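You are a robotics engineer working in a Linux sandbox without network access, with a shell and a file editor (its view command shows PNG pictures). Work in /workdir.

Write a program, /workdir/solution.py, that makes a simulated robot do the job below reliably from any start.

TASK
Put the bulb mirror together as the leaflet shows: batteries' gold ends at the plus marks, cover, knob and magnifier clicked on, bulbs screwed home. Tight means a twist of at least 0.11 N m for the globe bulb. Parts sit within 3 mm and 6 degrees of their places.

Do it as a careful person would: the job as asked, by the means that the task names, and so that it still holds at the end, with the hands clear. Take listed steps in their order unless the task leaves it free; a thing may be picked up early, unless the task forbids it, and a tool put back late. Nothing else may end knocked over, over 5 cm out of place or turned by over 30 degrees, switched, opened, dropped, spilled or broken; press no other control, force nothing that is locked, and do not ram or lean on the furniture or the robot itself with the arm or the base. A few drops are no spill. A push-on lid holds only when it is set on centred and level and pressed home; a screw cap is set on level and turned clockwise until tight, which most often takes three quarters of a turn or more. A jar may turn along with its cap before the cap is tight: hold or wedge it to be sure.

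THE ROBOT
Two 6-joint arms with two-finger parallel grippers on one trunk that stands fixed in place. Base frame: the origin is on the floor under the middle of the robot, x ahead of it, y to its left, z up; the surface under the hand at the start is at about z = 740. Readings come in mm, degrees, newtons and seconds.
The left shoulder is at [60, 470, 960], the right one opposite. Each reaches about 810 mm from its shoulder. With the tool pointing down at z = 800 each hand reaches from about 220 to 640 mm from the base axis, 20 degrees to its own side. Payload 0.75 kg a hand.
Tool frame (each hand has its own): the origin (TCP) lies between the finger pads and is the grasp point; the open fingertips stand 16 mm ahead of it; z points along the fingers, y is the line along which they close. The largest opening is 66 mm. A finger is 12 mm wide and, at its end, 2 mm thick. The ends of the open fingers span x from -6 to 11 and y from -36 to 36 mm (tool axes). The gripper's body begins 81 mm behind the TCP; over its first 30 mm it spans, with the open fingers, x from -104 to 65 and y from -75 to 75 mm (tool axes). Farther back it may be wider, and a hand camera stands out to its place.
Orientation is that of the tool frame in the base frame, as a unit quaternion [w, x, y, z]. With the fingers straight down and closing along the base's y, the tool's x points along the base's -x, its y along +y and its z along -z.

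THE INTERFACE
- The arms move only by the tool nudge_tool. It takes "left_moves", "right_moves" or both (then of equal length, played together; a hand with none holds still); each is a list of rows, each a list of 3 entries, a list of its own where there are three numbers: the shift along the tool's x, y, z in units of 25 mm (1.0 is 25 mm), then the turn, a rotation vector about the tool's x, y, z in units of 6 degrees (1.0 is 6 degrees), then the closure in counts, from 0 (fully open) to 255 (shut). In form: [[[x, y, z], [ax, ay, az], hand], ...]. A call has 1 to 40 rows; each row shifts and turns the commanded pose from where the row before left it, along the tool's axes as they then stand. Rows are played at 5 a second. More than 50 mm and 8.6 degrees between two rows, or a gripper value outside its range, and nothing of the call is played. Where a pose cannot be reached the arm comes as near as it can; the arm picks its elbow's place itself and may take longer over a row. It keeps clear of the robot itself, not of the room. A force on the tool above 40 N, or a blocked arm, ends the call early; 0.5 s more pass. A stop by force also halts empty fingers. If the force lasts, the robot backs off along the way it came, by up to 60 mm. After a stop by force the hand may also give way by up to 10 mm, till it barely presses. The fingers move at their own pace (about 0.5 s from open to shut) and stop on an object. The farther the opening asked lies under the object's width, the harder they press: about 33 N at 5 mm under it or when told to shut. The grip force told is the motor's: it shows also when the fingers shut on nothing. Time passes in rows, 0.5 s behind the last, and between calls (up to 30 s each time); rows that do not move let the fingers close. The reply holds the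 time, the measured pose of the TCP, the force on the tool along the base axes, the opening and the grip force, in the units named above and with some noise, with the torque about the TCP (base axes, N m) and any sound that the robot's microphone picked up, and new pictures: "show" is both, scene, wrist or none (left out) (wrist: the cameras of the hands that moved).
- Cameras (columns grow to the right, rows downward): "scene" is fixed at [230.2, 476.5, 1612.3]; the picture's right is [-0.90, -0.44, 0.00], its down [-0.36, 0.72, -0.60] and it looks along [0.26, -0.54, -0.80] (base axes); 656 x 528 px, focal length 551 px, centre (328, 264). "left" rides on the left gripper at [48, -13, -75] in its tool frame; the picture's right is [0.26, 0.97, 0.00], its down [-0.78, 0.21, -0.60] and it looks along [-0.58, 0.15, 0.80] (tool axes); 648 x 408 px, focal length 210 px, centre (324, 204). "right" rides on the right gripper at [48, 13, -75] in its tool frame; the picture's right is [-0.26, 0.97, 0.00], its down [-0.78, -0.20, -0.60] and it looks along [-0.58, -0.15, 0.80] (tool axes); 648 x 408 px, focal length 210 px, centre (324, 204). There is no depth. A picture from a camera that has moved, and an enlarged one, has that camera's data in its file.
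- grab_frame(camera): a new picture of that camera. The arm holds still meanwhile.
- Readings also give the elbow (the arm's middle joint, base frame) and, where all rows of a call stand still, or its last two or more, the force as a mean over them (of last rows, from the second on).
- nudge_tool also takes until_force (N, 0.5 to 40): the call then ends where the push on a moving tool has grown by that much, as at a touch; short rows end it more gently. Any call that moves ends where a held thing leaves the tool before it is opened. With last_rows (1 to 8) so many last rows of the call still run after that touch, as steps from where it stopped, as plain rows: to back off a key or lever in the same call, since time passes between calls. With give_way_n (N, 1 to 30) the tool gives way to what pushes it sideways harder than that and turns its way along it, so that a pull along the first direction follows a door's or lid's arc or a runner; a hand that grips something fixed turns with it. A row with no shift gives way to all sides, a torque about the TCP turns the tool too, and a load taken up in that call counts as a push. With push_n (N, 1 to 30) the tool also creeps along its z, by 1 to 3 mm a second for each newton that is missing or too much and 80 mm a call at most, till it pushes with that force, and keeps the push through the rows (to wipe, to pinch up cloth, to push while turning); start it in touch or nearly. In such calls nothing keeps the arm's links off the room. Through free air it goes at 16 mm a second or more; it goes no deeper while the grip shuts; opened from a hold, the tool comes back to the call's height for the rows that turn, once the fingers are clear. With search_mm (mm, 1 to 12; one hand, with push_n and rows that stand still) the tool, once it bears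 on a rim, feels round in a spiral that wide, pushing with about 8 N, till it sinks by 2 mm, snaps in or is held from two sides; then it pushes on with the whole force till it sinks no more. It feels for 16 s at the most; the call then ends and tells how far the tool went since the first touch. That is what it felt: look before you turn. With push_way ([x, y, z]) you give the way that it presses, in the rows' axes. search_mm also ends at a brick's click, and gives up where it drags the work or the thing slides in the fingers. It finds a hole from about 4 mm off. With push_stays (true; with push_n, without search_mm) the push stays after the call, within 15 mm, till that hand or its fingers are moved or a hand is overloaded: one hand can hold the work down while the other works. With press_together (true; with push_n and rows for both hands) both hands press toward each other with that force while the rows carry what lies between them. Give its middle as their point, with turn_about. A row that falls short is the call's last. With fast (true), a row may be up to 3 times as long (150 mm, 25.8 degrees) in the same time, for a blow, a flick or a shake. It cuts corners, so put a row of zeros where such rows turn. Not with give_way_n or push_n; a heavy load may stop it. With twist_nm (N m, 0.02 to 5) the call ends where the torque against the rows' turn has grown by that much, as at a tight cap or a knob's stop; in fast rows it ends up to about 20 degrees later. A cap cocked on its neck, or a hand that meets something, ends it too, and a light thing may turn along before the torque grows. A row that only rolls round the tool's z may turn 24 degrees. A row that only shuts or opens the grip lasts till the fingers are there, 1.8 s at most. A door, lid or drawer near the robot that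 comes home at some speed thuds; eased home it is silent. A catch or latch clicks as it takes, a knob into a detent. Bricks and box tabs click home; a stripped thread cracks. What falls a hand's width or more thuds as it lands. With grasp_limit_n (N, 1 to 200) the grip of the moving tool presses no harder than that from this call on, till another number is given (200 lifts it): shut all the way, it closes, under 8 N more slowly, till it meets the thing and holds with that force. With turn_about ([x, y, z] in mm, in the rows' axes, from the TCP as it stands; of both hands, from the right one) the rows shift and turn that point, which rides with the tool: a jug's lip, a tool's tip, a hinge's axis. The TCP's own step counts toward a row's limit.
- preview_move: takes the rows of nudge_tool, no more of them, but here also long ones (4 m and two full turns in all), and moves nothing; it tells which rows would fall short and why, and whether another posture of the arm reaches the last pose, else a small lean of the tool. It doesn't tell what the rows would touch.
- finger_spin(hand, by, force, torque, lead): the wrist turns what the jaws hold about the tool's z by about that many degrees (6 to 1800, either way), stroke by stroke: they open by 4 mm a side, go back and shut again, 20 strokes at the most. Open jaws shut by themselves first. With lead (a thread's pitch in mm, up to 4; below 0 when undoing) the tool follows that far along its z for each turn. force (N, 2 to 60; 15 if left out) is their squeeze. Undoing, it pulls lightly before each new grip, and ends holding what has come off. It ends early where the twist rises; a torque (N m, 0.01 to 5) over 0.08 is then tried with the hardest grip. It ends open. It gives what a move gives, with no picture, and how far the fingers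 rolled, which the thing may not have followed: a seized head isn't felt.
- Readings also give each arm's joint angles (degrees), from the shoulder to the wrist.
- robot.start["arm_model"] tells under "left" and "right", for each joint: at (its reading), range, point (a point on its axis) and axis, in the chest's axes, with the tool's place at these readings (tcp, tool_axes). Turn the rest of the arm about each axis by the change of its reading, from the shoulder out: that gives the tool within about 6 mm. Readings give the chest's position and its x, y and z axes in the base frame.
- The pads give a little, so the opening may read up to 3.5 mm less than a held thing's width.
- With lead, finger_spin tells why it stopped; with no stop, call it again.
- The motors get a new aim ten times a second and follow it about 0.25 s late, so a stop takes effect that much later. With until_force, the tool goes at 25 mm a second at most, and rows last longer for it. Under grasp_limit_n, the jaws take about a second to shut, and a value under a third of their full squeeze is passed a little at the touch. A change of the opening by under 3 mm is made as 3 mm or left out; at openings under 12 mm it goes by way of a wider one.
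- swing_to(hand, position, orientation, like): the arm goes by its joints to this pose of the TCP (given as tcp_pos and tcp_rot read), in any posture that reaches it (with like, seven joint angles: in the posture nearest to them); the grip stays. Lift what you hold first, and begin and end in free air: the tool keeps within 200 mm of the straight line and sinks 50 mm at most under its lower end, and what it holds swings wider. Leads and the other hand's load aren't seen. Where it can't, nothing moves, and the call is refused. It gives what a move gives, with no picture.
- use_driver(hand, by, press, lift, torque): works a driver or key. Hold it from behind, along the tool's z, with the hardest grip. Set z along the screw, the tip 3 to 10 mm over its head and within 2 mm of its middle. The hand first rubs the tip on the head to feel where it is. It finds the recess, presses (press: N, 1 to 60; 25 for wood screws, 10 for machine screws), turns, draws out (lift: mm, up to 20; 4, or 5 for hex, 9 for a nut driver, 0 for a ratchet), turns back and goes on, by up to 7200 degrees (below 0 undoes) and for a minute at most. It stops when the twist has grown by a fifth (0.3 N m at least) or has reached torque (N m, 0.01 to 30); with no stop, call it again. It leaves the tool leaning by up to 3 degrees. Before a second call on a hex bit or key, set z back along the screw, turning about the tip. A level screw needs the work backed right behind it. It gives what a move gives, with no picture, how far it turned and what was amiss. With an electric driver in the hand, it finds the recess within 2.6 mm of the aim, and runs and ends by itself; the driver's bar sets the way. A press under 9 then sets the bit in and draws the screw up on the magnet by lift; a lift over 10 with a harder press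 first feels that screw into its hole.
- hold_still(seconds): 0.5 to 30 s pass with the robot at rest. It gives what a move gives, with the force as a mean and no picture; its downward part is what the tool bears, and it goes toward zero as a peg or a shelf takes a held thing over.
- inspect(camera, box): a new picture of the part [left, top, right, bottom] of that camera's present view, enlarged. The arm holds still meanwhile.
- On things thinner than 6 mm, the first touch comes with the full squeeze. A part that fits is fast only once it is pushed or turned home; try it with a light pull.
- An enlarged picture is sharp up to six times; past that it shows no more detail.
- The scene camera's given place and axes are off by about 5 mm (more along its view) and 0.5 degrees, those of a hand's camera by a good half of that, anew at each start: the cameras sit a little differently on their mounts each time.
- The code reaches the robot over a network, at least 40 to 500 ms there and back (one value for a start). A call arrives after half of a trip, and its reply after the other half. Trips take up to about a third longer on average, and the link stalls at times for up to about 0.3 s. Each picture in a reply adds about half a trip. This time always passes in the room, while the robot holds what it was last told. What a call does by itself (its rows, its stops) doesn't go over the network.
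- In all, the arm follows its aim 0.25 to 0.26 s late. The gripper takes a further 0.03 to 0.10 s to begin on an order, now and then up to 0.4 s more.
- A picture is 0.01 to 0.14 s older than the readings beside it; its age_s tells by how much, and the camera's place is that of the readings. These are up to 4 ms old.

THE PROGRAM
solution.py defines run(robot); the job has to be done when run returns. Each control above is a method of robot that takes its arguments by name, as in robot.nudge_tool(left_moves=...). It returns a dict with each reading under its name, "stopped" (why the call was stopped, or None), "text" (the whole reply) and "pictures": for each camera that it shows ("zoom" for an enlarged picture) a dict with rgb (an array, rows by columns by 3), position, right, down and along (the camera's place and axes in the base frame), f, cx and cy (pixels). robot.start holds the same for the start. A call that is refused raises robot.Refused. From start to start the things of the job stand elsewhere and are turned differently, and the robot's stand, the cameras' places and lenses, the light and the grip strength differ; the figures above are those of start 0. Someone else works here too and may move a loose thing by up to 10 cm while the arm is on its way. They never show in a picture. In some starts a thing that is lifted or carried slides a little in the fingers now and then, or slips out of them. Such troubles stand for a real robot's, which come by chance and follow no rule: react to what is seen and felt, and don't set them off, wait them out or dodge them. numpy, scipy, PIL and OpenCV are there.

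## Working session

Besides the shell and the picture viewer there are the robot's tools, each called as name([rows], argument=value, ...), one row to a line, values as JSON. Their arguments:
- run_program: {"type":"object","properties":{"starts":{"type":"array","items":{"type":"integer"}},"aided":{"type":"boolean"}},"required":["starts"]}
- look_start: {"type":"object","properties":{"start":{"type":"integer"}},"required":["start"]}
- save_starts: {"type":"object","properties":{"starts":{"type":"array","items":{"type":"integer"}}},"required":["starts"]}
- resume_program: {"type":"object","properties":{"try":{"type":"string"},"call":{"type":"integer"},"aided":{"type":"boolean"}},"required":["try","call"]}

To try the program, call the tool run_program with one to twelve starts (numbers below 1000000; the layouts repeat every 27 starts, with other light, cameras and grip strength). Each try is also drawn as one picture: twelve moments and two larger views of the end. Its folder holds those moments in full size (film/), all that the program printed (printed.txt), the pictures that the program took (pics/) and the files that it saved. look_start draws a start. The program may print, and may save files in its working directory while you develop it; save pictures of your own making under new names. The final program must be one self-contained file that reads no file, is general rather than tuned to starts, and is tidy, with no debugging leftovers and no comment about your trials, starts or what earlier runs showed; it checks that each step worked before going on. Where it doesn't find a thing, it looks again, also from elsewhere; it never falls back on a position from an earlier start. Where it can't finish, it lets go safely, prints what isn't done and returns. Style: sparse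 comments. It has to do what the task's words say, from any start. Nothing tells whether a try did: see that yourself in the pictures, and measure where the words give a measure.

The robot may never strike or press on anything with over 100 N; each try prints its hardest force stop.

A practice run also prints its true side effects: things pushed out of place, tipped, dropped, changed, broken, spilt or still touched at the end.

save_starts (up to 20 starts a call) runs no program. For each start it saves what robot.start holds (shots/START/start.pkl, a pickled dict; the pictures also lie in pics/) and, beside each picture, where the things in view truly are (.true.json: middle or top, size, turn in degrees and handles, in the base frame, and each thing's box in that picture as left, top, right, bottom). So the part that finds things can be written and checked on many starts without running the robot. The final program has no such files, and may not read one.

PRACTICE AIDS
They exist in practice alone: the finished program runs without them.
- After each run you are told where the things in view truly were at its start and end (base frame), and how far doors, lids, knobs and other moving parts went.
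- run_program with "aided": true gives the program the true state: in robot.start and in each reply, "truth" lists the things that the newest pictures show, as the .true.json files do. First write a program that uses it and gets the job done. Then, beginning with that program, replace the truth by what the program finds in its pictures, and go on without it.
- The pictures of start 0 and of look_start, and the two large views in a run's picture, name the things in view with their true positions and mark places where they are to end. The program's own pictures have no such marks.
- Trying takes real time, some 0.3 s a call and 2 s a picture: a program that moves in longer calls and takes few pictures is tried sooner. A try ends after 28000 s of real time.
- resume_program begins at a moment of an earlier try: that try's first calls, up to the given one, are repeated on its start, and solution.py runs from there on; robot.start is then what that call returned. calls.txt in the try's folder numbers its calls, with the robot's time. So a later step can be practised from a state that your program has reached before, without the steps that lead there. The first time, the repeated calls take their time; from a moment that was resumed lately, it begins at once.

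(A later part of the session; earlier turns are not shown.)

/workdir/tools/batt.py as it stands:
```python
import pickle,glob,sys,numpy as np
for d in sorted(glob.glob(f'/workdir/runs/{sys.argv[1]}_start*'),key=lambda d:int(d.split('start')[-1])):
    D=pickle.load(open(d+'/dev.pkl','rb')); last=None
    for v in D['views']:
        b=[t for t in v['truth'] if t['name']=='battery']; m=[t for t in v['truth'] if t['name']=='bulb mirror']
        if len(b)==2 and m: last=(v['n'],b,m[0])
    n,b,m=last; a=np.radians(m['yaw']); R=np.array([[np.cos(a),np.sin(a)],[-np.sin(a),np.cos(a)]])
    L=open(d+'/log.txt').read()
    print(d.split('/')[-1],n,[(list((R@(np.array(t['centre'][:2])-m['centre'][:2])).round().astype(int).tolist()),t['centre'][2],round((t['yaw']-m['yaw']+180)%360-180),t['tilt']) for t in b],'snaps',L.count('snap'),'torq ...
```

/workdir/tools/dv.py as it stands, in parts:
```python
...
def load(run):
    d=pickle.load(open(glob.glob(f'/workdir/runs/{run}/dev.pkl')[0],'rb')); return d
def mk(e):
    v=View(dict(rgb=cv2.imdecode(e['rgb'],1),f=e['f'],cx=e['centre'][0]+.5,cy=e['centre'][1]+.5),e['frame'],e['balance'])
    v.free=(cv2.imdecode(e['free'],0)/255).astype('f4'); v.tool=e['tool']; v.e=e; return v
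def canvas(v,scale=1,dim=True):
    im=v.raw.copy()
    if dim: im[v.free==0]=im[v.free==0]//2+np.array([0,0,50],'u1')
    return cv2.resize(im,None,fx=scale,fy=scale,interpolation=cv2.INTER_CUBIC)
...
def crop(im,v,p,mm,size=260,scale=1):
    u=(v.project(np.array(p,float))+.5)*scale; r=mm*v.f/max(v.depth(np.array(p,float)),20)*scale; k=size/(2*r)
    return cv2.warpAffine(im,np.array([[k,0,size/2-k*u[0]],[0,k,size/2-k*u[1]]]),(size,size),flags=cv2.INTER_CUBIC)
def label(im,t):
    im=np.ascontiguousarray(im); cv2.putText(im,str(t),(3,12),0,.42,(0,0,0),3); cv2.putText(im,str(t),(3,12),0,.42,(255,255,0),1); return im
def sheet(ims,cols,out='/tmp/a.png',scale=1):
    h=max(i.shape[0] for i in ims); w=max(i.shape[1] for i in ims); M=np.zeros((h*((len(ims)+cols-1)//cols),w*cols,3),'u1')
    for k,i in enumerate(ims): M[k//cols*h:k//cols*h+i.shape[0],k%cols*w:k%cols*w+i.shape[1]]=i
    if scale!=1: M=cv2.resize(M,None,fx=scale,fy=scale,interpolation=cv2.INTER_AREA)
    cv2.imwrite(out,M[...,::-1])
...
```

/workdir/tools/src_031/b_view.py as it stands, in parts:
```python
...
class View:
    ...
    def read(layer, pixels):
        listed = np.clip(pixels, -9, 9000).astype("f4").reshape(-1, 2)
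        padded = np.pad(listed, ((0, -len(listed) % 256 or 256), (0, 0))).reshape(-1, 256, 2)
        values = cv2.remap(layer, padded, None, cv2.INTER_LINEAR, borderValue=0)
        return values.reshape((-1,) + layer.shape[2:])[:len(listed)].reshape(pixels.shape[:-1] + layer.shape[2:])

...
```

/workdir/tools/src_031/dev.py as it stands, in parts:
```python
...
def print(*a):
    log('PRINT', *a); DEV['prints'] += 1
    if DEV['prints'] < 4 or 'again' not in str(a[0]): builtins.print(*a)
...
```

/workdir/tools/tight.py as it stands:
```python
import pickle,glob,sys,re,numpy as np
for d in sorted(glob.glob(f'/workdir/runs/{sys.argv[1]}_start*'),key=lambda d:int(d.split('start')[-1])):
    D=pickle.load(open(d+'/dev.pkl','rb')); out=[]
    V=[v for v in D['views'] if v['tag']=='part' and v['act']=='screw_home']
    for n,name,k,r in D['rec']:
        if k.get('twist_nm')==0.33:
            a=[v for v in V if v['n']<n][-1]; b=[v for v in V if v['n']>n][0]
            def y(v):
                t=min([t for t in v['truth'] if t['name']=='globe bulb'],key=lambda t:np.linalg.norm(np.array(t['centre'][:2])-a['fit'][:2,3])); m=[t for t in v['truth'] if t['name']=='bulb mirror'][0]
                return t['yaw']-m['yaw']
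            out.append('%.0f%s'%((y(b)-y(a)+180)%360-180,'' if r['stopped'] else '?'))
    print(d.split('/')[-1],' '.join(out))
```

```bash
cd /workdir && cat tools/dv.py && cat src/c_models.py | sed -n 1,139p
```

```text
import pickle,glob,sys,time
for f in sorted(glob.glob('/workdir/src/[a-w]_*.py')): exec(compile(open(f).read(),f,'exec'))
np.set_printoptions(precision=2,suppress=True,linewidth=200)
def load(run):
    d=pickle.load(open(glob.glob(f'/workdir/runs/{run}/dev.pkl')[0],'rb')); return d
def mk(e):
    v=View(dict(rgb=cv2.imdecode(e['rgb'],1),f=e['f'],cx=e['centre'][0]+.5,cy=e['centre'][1]+.5),e['frame'],e['balance'])
    v.free=(cv2.imdecode(e['free'],0)/255).astype('f4'); v.tool=e['tool']; v.e=e; return v
def canvas(v,scale=1,dim=True):
    im=v.raw.copy()
    if dim: im[v.free==0]=im[v.free==0]//2+np.array([0,0,50],'u1')
    return cv2.resize(im,None,fx=scale,fy=scale,interpolation=cv2.INTER_CUBIC)
def dots(im,v,P,col=(255,0,255),scale=1,r=12):
    for u,s in zip(v.project(P),v.sees(P)):
        if s: cv2.circle(im,tuple((((u+.5)*scale-.5)*16).astype(int)),r,col,-1,16,4)
def draw(im,v,model,T,col=(255,0,255),scale=1):
    for P,W,st in model(v,T):
        if len(P): dots(im,v,P,col,scale)
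    return im
def crop(im,v,p,mm,size=260,scale=1):
    u=(v.project(np.array(p,float))+.5)*scale; r=mm*v.f/max(v.depth(np.array(p,float)),20)*scale; k=size/(2*r)
    return cv2.warpAffine(im,np.array([[k,0,size/2-k*u[0]],[0,k,size/2-k*u[1]]]),(size,size),flags=cv2.INTER_CUBIC)
def label(im,t):
    im=np.ascontiguousarray(im); cv2.putText(im,str(t),(3,12),0,.42,(0,0,0),3); cv2.putText(im,str(t),(3,12),0,.42,(255,255,0),1); return im
def sheet(ims,cols,out='/tmp/a.png',scale=1):
    h=max(i.shape[0] for i in ims); w=max(i.shape[1] for i in ims); M=np.zeros((h*((len(ims)+cols-1)//cols),w*cols,3),'u1')
    for k,i in enumerate(ims): M[k//cols*h:k//cols*h+i.shape[0],k%cols*w:k%cols*w+i.shape[1]]=i
    if scale!=1: M=cv2.resize(M,None,fx=scale,fy=scale,interpolation=cv2.INTER_AREA)
    cv2.imwrite(out,M[...,::-1])
STARTS16=(1,2,3,4,7,8,11,13,16,19,22,25)
def true_pose(t):
    c=np.array(t['centre'],float); n=t['name']
    if n=='battery': return 'battery',flat(*c,t['yaw'])
    if n=='battery cover': return 'cover',flat(*c,t['yaw'])@shift(0,0,3)
    if n=='dimmer knob': return 'knob',flat(*c,0)@shift(0,0,2)
    if n=='round magnifier': return 'magnifier',flat(*c,0)@shift(0,0,4)
    return None,None
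NAME={'battery':BATTERY,'battery cover':COVER,'dimmer knob':KNOB,'round magnifier':MAGNIFIER,'globe bulb':BULB}
def centre_of(kind,T): return apply(T,{BULB:(0,0,-11.5),COVER:(0,0,-3),KNOB:(0,0,-2),MAGNIFIER:(0,0,-4)}.get(kind,(0,0,0)))
class FakeR:
    class Refused(Exception): pass
    def __init__(s,k): s.start=pickle.load(open(f'/workdir/shots/{k%27}/start.pkl','rb'))
def relief_pic(b,scale=1):
    r=b.relief(); im=cv2.applyColorMap((255*np.clip((r.close-735)/200,0,1)**.5).astype('u1'),cv2.COLORMAP_TURBO)[...,::-1].copy()
    im[int((b.edge-200)/2.5)]=255
    return np.ascontiguousarray(im[::-1,::-1])
class _U(pickle.Unpickler):
    def persistent_load(self, p):
        return {k.name: k for k in KINDS}[p[1]] if p[0] == 'kind' else self.r if p[0] == 'spy' else globals()[p[1]]
def cks(run): return sorted(int(f.split('_')[-1][:-4]) for f in glob.glob(f'/workdir/runs/{run}/ck_*'))
def ck(run,n):
    n=max(k for k in cks(run) if k<=n); u=_U(open(f'/workdir/runs/{run}/ck_{n}.pkl','rb')); u.r=FakeR(0); u.r.start=pickle.load(open(f'/workdir/runs/{run}/start.pkl','rb'))
    job=u.load(); job.rig.left.errors, job.rig.right.errors = job.rig.state[Rig.LEFT], job.rig.state[Rig.RIGHT]; return job


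# ---------------------------------------------------------------- shapes

BRIGHTER, DARKER, BLUER = (0.3, 0.35, 0.35), (-0.4, -0.3, -0.3), (-0.3, 0.3, 1.0)


def circle(radius, z=0.0, count=48):
    a = np.linspace(0, 2 * math.pi, count, endpoint=False)
    return np.column_stack([radius * np.cos(a), radius * np.sin(a), np.full(count, z)])


def lathe(*rings):
    return np.vstack([circle(radius, z) for radius, z in rings])


def box(x, y, z):
    return np.array([(a, b, c) for a in x for b in y for c in z], float)


def rounded(x0, x1, y0, y1, radius, z=0.0, spacing=4.0):
    """Points and outward normals round a rectangle with round corners."""
    corners = [(x1 - radius, y1 - radius), (x0 + radius, y1 - radius),
               (x0 + radius, y0 + radius), (x1 - radius, y0 + radius)]
    points, normals = [], []
    for k, corner in enumerate(corners):
        a, b = np.array([*corner, z]), np.array([*corners[(k + 1) % 4], z])
        for normal in about(EZ, 90 * k + np.arange(0, 91, 22.5)) @ EX:
            points.append(a + radius * normal)
            normals.append(normal)
        for u in np.linspace(0, 1, int(norm(b - a) / spacing) + 2)[1:-1]:
            points.append(a + (b - a) * u + radius * normal)
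            normals.append(normal)
    return np.array(points), np.array(normals)


def flat_edge(frame, points, normals, style):
    return apply(frame, points), np.cross(EZ, normals) @ frame[:3, :3].T, style


# The fingers, in the tool's frame, for the +y finger with y counted from its tip.
FINGER_EDGES = [((15.2, 17.4, -19.1), (8.3, 3.5, 14.2), 24), ((5.4, 0.05, 16.7), (0.5, 0.05, 16.7), 5),
                ((-2.9, 0.3, 13.6), (-23.2, 5.8, -44.0), 34)]
FINGER_PIECES = [np.array([(7.9, 0, 16.7), (7.9, 2.8, 16.7), (-2, 0, 16.7), (-2, 2.8, 16.7),
                           (18, 4, -30), (17.5, 22, -30), (-18, 4.5, -30), (-18, 22, -30)]),
                 np.array([(17, 4, -28), (17, 36, -26), (-18, 4.5, -30), (-18, 36, -26),
                           (24, 8, -50), (23, 50, -42), (27, 8, -80), (27, 75, -80), (-36, 7, -80), (-36, 75, -80)])]


def fingers(width):
    return [(piece + [0, width / 2, 0]) * [1, side, 1] for piece in FINGER_PIECES for side in (1, -1)]


def skin(corners, counts):
    """A grid of points over the faces of a body with these eight corners."""
    shares = box(*[np.linspace(0, 1, count) for count in counts])
    shares = shares[((shares == 0) | (shares == 1)).any(1)]
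    weights = np.stack([1 - shares, shares], -1).swapaxes(0, 1)
    return np.einsum("na,nb,nc,abcx->nx", *weights, np.reshape(corners, (2, 2, 2, 3)))


FINGER_SKIN = np.vstack([
    skin(FINGER_PIECES[0], (11, 3, 2)),
    skin(np.vstack([box((-20, 20), (4, 25), (-33,)), box((-28, 32), (6, 28), (-50,))]), (3, 3, 2)),
    skin(box((-22, 22), (6, 28), (-70, -60)), (3, 2, 2))])
BODY_SKIN = np.vstack([
    skin(box((-21, 21), (-76, 76), (-98, -73)), (3, 13, 2)), skin(box((-108, -33), (-24, 24), (-140, -96)), (6, 3, 3)),
    skin(box((30, 68), (-25, 25), (-93, -70)), (3, 4, 2)), skin(box((-38, 38), (-38, 38), (-240, -125)), (3, 3, 4))])


def hand_skin(opening, *closing):
    """Points on the hand at this opening, and on its fingertips as they pass narrower ones."""
    tip = FINGER_SKIN[FINGER_SKIN[:, 2] > 10]
    finger = np.vstack([FINGER_SKIN + opening / 2 * EY] + [tip + width / 2 * EY for width in closing])
    return np.vstack([finger, finger * [1, -1, 1], BODY_SKIN])


def finger_edges(width):
    points, ways = [], []
    for side in (1, -1):
        for a, b, count in FINGER_EDGES:
            points.append((np.linspace(a, b, count) + [0, width / 2, 0]) * [1, side, 1])
            ways.append(np.tile(unit(np.subtract(b, a)) * [side, 1, side], (count, 1)))
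    return np.vstack(points), np.vstack(ways)


# The mirror, in its own frame: the origin is the middle of its top face.
MIRROR_TOP = TABLE + 26
SOCKET_TOP = 17.6
LEFT_SOCKETS = [np.array([-118.0, y, 0]) for y in (90, 25, -40)]
RIGHT_SOCKETS = [np.array([118.0, y, 0]) for y in (90, 25, -40)]
SOCKETS = LEFT_SOCKETS + RIGHT_SOCKETS
BAYS = [np.array([x, -92.0, 0]) for x in (-1.5, -58.5)]
KNOB_PEG, MAGNIFIER_PEG = np.array([85.0, -92, 0]), np.array([44.0, -16, 0])
MIRROR_PIECES = [box((-150, 150), (-118, 118), (-26, 0)), box((-90, 30), (-103, -81), (0, 3)),
                 *[socket + lathe((12.5, 0), (12.5, SOCKET_TOP)) for socket in SOCKETS],
                 *[peg + lathe((3, 0), (3, 8)) for peg in (KNOB_PEG, MAGNIFIER_PEG)],
                 *[bay + box((x - 1, x + 1), (-8, 8), (0, 14.6)) for bay in BAYS for x in (-27, 27)],
                 *[bay + box((x - 2, x + 2), (-10, 10), (0, 11)) for bay in BAYS for x in (-18.5, 18.5)]]
BODY_EDGE = rounded(-150, 150, -118, 118, 12.3, spacing=6)
FRAME_EDGE = rounded(-86, 86, -59, 109, 6.2)
GLASS_EDGE = rounded(-83, 83, -56, 106, 3.2, 0.2, spacing=6)
HOLDER_EDGE = rounded(-90, 30, -103, -81, 2, spacing=5)


def mirror_edges(view, frame):
    eye = apply(inv(frame), view.eye)
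    yield flat_edge(frame, *FRAME_EDGE, (None, "white", BLUER))

    points, normals = GLASS_EDGE
    wide = norm(view.project(apply(frame, points + 3 * normals)) - view.project(apply(frame, points)), axis=1) > 4
    yield flat_edge(frame, points[wide], normals[wide], (None, "copper", (1, 0, -1)))

    points, normals = BODY_EDGE
    outward = ((eye - points) * normals).sum(1)
    points = points - 1.6 * np.where((outward < -eye[2])[:, None], normals, EZ)
    yield flat_edge(frame, points[outward < 0], normals[outward < 0], ("white", None, DARKER))
    open_side = outward > 0.35 * eye[2]
    yield flat_edge(frame, points[open_side] - 24.4 * EZ, normals[open_side], ("grey", "other", (-1.5, 1, 0.3)))

    points, normals = HOLDER_EDGE
    far = ((eye - points) * normals).sum(1) < 0
    plain = ~far | ((abs(normals[:, 1]) > 0.99) & (abs(abs(points[:, 0] + 30) - 28.5) < 8))
    yield flat_edge(frame, (points + 3 * np.outer(far, EZ))[plain], normals[plain], ("dark", "white", BRIGHTER))

    rim = circle(1, 0, 20)
    for socket in SOCKETS:
        if view.f * 25 / norm(eye - socket) > 18:
            yield flat_edge(frame, socket + 12.3 * rim + SOCKET_TOP * EZ, rim, (None, "white", BRIGHTER))


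def mirror_probes(view):
    white = view.layer("white")
    copper = cv2.dilate(view.layer("copper"), np.ones((3, 3)))
    face = np.vstack([rounded(-143, 143, -113, 113.5, 10, spacing=14)[0], rounded(-95, 95, -68, 113.5, 6, spacing=14)[0]])
    return [(face, white, 1.0), (rounded(-162, 162, -130, 130, 20, -8, 14)[0], 1 - white, 0.7),
            (rounded(-76, 76, -49, 99, 3, spacing=16)[0], 1 - white, 0.4),
            (rounded(-84.5, 84.5, -57.5, 107.5, 5, spacing=10)[0], copper, 0.5),
            (rounded(-84, 24, -97, -87, 2, 5, spacing=12)[0], 1 - white, 0.3)]
```

```bash
cd /workdir && cat > /tmp/t.py <<'E'
exec(open('/workdir/tools/dv.py').read())
ims=[]
for run,ns in (('031_start45',(90,130,146,183,198,222)),('031_start38',(131,169,172,179))):
    d=load(run)
    V=[e for e in d['views'] if e['tag']=='part' and e['kind']=='battery']
    print(run,[e['n'] for e in V])
    for n in ns:
        e=min(V,key=lambda e:abs(e['n']-n)); v=mk(e)
        m=[t for t in e['truth'] if t['name']=='bulb mirror'][0]; a=np.radians(m['yaw']); R=np.array([[np.cos(a),np.sin(a)],[-np.sin(a),np.cos(a)]])
        t=min([t for t in e['truth'] if t['name']=='battery'],key=lambda t:norm(t['centre']-e['fit'][:3,3]))
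        print(e['n'],e['held'],R@(np.array(t['centre'][:2])-m['centre'][:2]),t['centre'][2],t['yaw']-m['yaw'],t['tilt'],t['foot_top_z'])
        ims.append(label(crop(canvas(v,1,False),v,e['fit'][:3,3],42,300),f"{run[-2:]} {e['n']}"))
sheet(ims,5)
E
python3 /tmp/t.py
```

```text
031_start45 [73, 78, 88, 90, 130, 134, 144, 146, 183, 186, 196, 198, 216, 220, 230, 233, 251]
90 True [-69.46 -92.  ] 842.0 1.0 3 [834.0, 850.0]
130 False [-58.29 -92.25] 780.0 0.0 15 [767.0, 792.0]
146 True [-53.77 -87.2 ] 840.0 -1.0 11 [830.0, 850.0]
183 False [-59.24 -91.9 ] 781.0 0.0 16 [768.0, 794.0]
198 True [-62.34 -91.28] 841.0 1.0 13 [830.0, 853.0]
220 False [-245.63  -75.5 ] 747.0 71.0 105 [738.0, 756.0]
031_start38 [65, 75, 78, 95, 99, 109, 119, 129, 131, 169, 172, 207, 217, 219, 241]
131 True [-70.5  -90.08] 845.0 0.0 56 [834.0, 855.0]
169 False [-59.59 -91.42] 781.0 -1.0 56 [766.0, 796.0]
172 False [-59.59 -91.42] 781.0 -1.0 56 [766.0, 796.0]
172 False [-59.59 -91.42] 781.0 -1.0 56 [766.0, 796.0]
```

View /tmp/a.png

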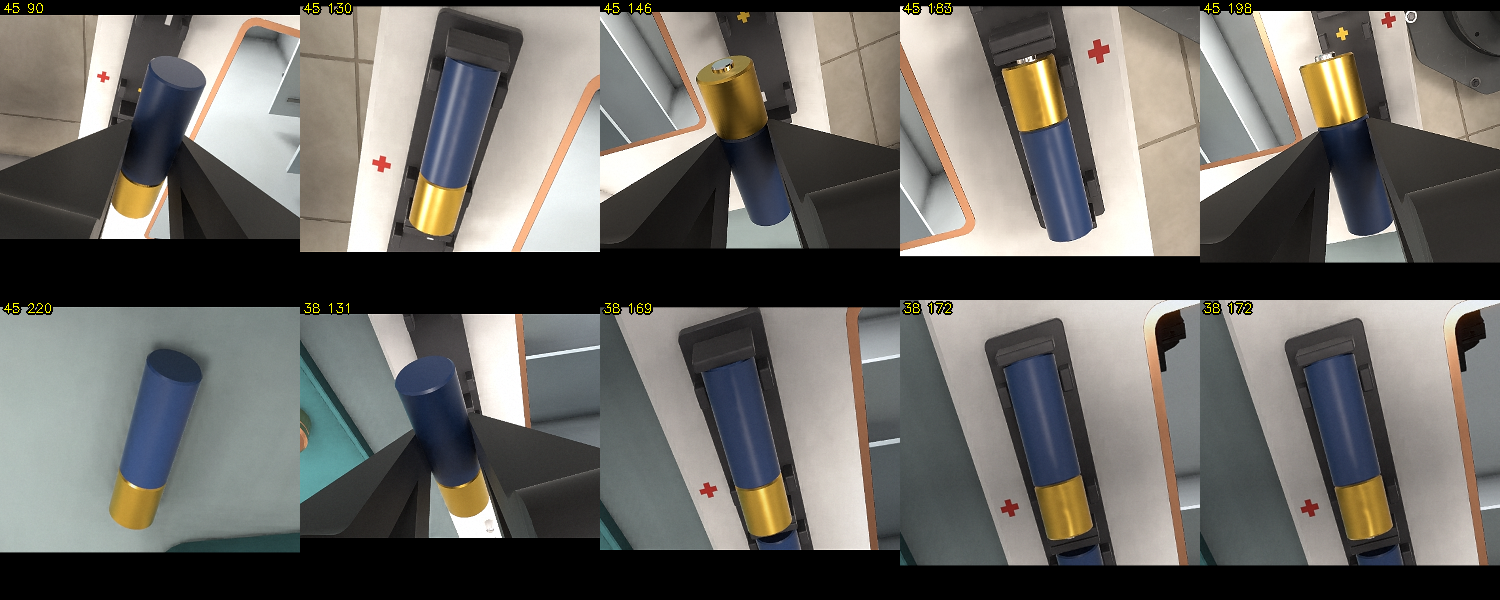

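```bash
cd /workdir && for r in 030 031; do python3 tools/ins.py $r battery | cut -c1-110; done
```

```text
battery 24
  17/93R e128t15 m1.3 e128t15 m0.7 l1.1@5.6 5:4.8 5s:4.7 13s:4.5 |P 10 SNAP 16
  17/164R e123t5 m0.4 l1.1@4.7 5:4.6 5s:4.3 SNAP 13s:0.1 |P
  18/69L e139t20 m0.5 l0.6@2.5 SNAP 5:-0.9 |P
  19/82L e117t0 m0.9 l0.4@7.7 5:4.8 5s:4.1 SNAP 13s:-0.1 |P
  19/114L e128t5 m0.2 l0.3@7.3 5:4.8 5s:3.4 13s:0.1 SNAP |P
  20/101L e128t16 m0.5 l0.9@8.6 5:4.7 5s:4.3 13s:1.7 |P SNAP 10
  20/143L e144t23 m1.0 l1.5@11.3 5:5.5 5s:4.4 13s:1. |P SNAP 10
  21/60R e110t26 m1.1 e111t26 m0.5 l0.4@3.4 5:2. 5s:0.6 SNAP 13s:-1.1 |P
  21/119R e68t10 m0.9 l0.5@1.7 SNAP 5:0.4 |P
  22/61L e128t15 m1.2 e126t15 m0.3 l0.2@5.2 5:5. 5s:4.7 13s:1.7 |P SNAP 10
  22/114L e150t20 m1.3 e150t20 m1.2 e149t20 m0.6 l1.0@11.1 5:6.6 5s:5.8 SNAP 13s:0.9 |P
  23/95L e122t0 m0.9 l1.4@5.4 5:4.9 5s:4.8 13s:4.6 |P 10 16 21 25 29 stop 33 ! not sit right
  23/145R e101t13 m0.7 l0.2@4.3 5:3.9 5s:3.9 SNAP 13s:0. |P
  23/179L e126t13 m0.6 l0.1@7.9 5:2.6 5s:1.2 SNAP 13s:-2.1 |P
  24/75L e126t5 m0.9 l0.1@8. 5:4.8 5s:4.6 13s:0.9 SNAP |P
  24/107L e137t15 m0.5 l0.9@8.3 5:4.8 5s:4.3 13s:1.9 SNAP |P
  25/64L e133t12 m1.6 e133t12 m0.9 l0.8@4.1 5:3.1 5s:2.5 SNAP 13s:-1.1 |P
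  25/117L e120t10 m1.5 e121t10 m0.6 l1.3@4.9 5:4.5 5s:4.5 SNAP 13s:1.1 |P
  26/98R e107t20 m0.7 l0.4@4.8 5:4.8 5s:4.7 13s:1.8 SNAP |P
  26/152R e97t21 m1.5 e97t21 m0.4 l1.1@4. SNAP 5:0.4 |P
  31/78R e141t15 m0.5 l1.2@7.2 5:6.1 5s:5.2 SNAP 13s:0.9 |P
  31/131R e114t9 m0.6 l0.5@4.3 5:3.8 5s:3.7 SNAP 13s:0.4 |P
  33/87L e123t5 m0.2 l0.4@4.7 SNAP 5:1.2 |P
  33/118L e129t16 m1.3 e129t16 m0.7 l0.6@4.3 5:3.9 5s:3.8 SNAP 13s:-0.4 |P
battery 27
  27/61L e131t12 m0.4 l0.8@4.6 5:2.9 5s:2.9 13s:-0.4 SNAP |P
  27/94L e142t15 m0.9 l0.7@4. 5:2.9 5s:1.4 SNAP 13s:-1.6 |P
  28/74L e133t13 m0.6 l1.1@4.1 5:2.2 5s:1.4 SNAP 13s:-1.9 |P
  28/108L e143t16 m0.9 l0.4@4.1 5:3. 5s:2.9 SNAP 13s:-1.2 |P
  34/74L e122t3 m1.4 e122t3 m0.1 l0.6@6.9 5:4.4 5s:3.7 SNAP 13s:1.6 |P
  34/111L e126t15 m1.0 l1.4@10.9 5:6.7 5s:4.9 13s:1.1 SNAP |P
  36/76L e128t5 m1.4 e128t5 m1.5 e128t5 m0.4 l0.5@4.8 5:4.5 5s:4. 13s:1. |P 10 SNAP 16
  36/148L e117t3 m0.6 l0.8@6.9 5:6.1 5s:6. 13s:2.8 |P SNAP 10
  37/87L e126t12 m0.4 l0.5@7.4 5:4. 5s:3.2 SNAP 13s:-1.6 |P
  37/132L e141t22 m0.5 l0.6@5. 5:3. 5s:2.5 SNAP 13s:0.7 |P
  38/75R e146t32 m0.4 l0.3@7.2 5:6. 5s:5.9 13s:2.6 SNAP |P
  38/129R e76t15 m0.9 l0.2@3.1 5:3.1 5s:3.1 13s:3.2 |P 10 16 21 25 29 33 ! not sit right
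  38/217R e101t14 m1.1 e101t14 m0.5 l0.3@2.4 5:0.7 SNAP 5s:-0.2 |P
  43/76L e142t20 m0.3 l0.9@4.9 5:4.1 5s:3.2 SNAP 13s:-0.2 |P
  43/109L e126t20 m0.4 l0.7@4.7 5:4.5 5s:4.4 13s:1.8 SNAP |P
  44/87L e125t7 m0.4 l1.3@7.1 5:6.6 5s:4.5 SNAP 13s:0.6 |P
  44/119L e132t15 m0.1 l0.2@4.8 5:4.6 5s:4.5 SNAP 13s:1.2 |P
  45/88L e134t12 m1.0 l1.5@11.7 5:6.6 5s:6.5 13s:4.7 |P 10 16 21 25 29 ! not sit right
  45/144R e95t9 m0.2 l0.4@7.1 5:6.2 5s:6.1 13s:4.8 |P 10 16 21 25 29 33 ! not sit right
  45/196R e108t5 m0.5 l2.0@5.1 5:4.6 5s:4.6 13s:2.4 SNAP |P
  45/230L e146t20 m0.3 l0.7@4.8 5:2.8 5s:2. SNAP 13s:-0.7 |P
  47/89L e126t15 m1.2 e126t15 m0.8 l0.5@8.5 5:5.3 5s:5. 13s:2.1 SNAP |P
  47/145L e139t25 m0.6 l0.9@11. 5:6.7 5s:5.8 13s:3.4 |P 10 16 SNAP 21
  52/61L e131t10 m0.4 l0.8@4.5 5:2.7 5s:2.3 SNAP 13s:-0.3 |P
  52/94L e132t6 m0.9 l1.1@4.8 5:4.3 5s:3.4 SNAP 13s:0.3 |P
  58/76R e143t15 m0.7 l0.8@5.7 5:4.5 5s:4.3 SNAP 13s:0.2 |P
  58/132R e104t15 m0.6 l2.9@5.9 5:3.9 5s:3.7 SNAP 13s:0.2 |P
```

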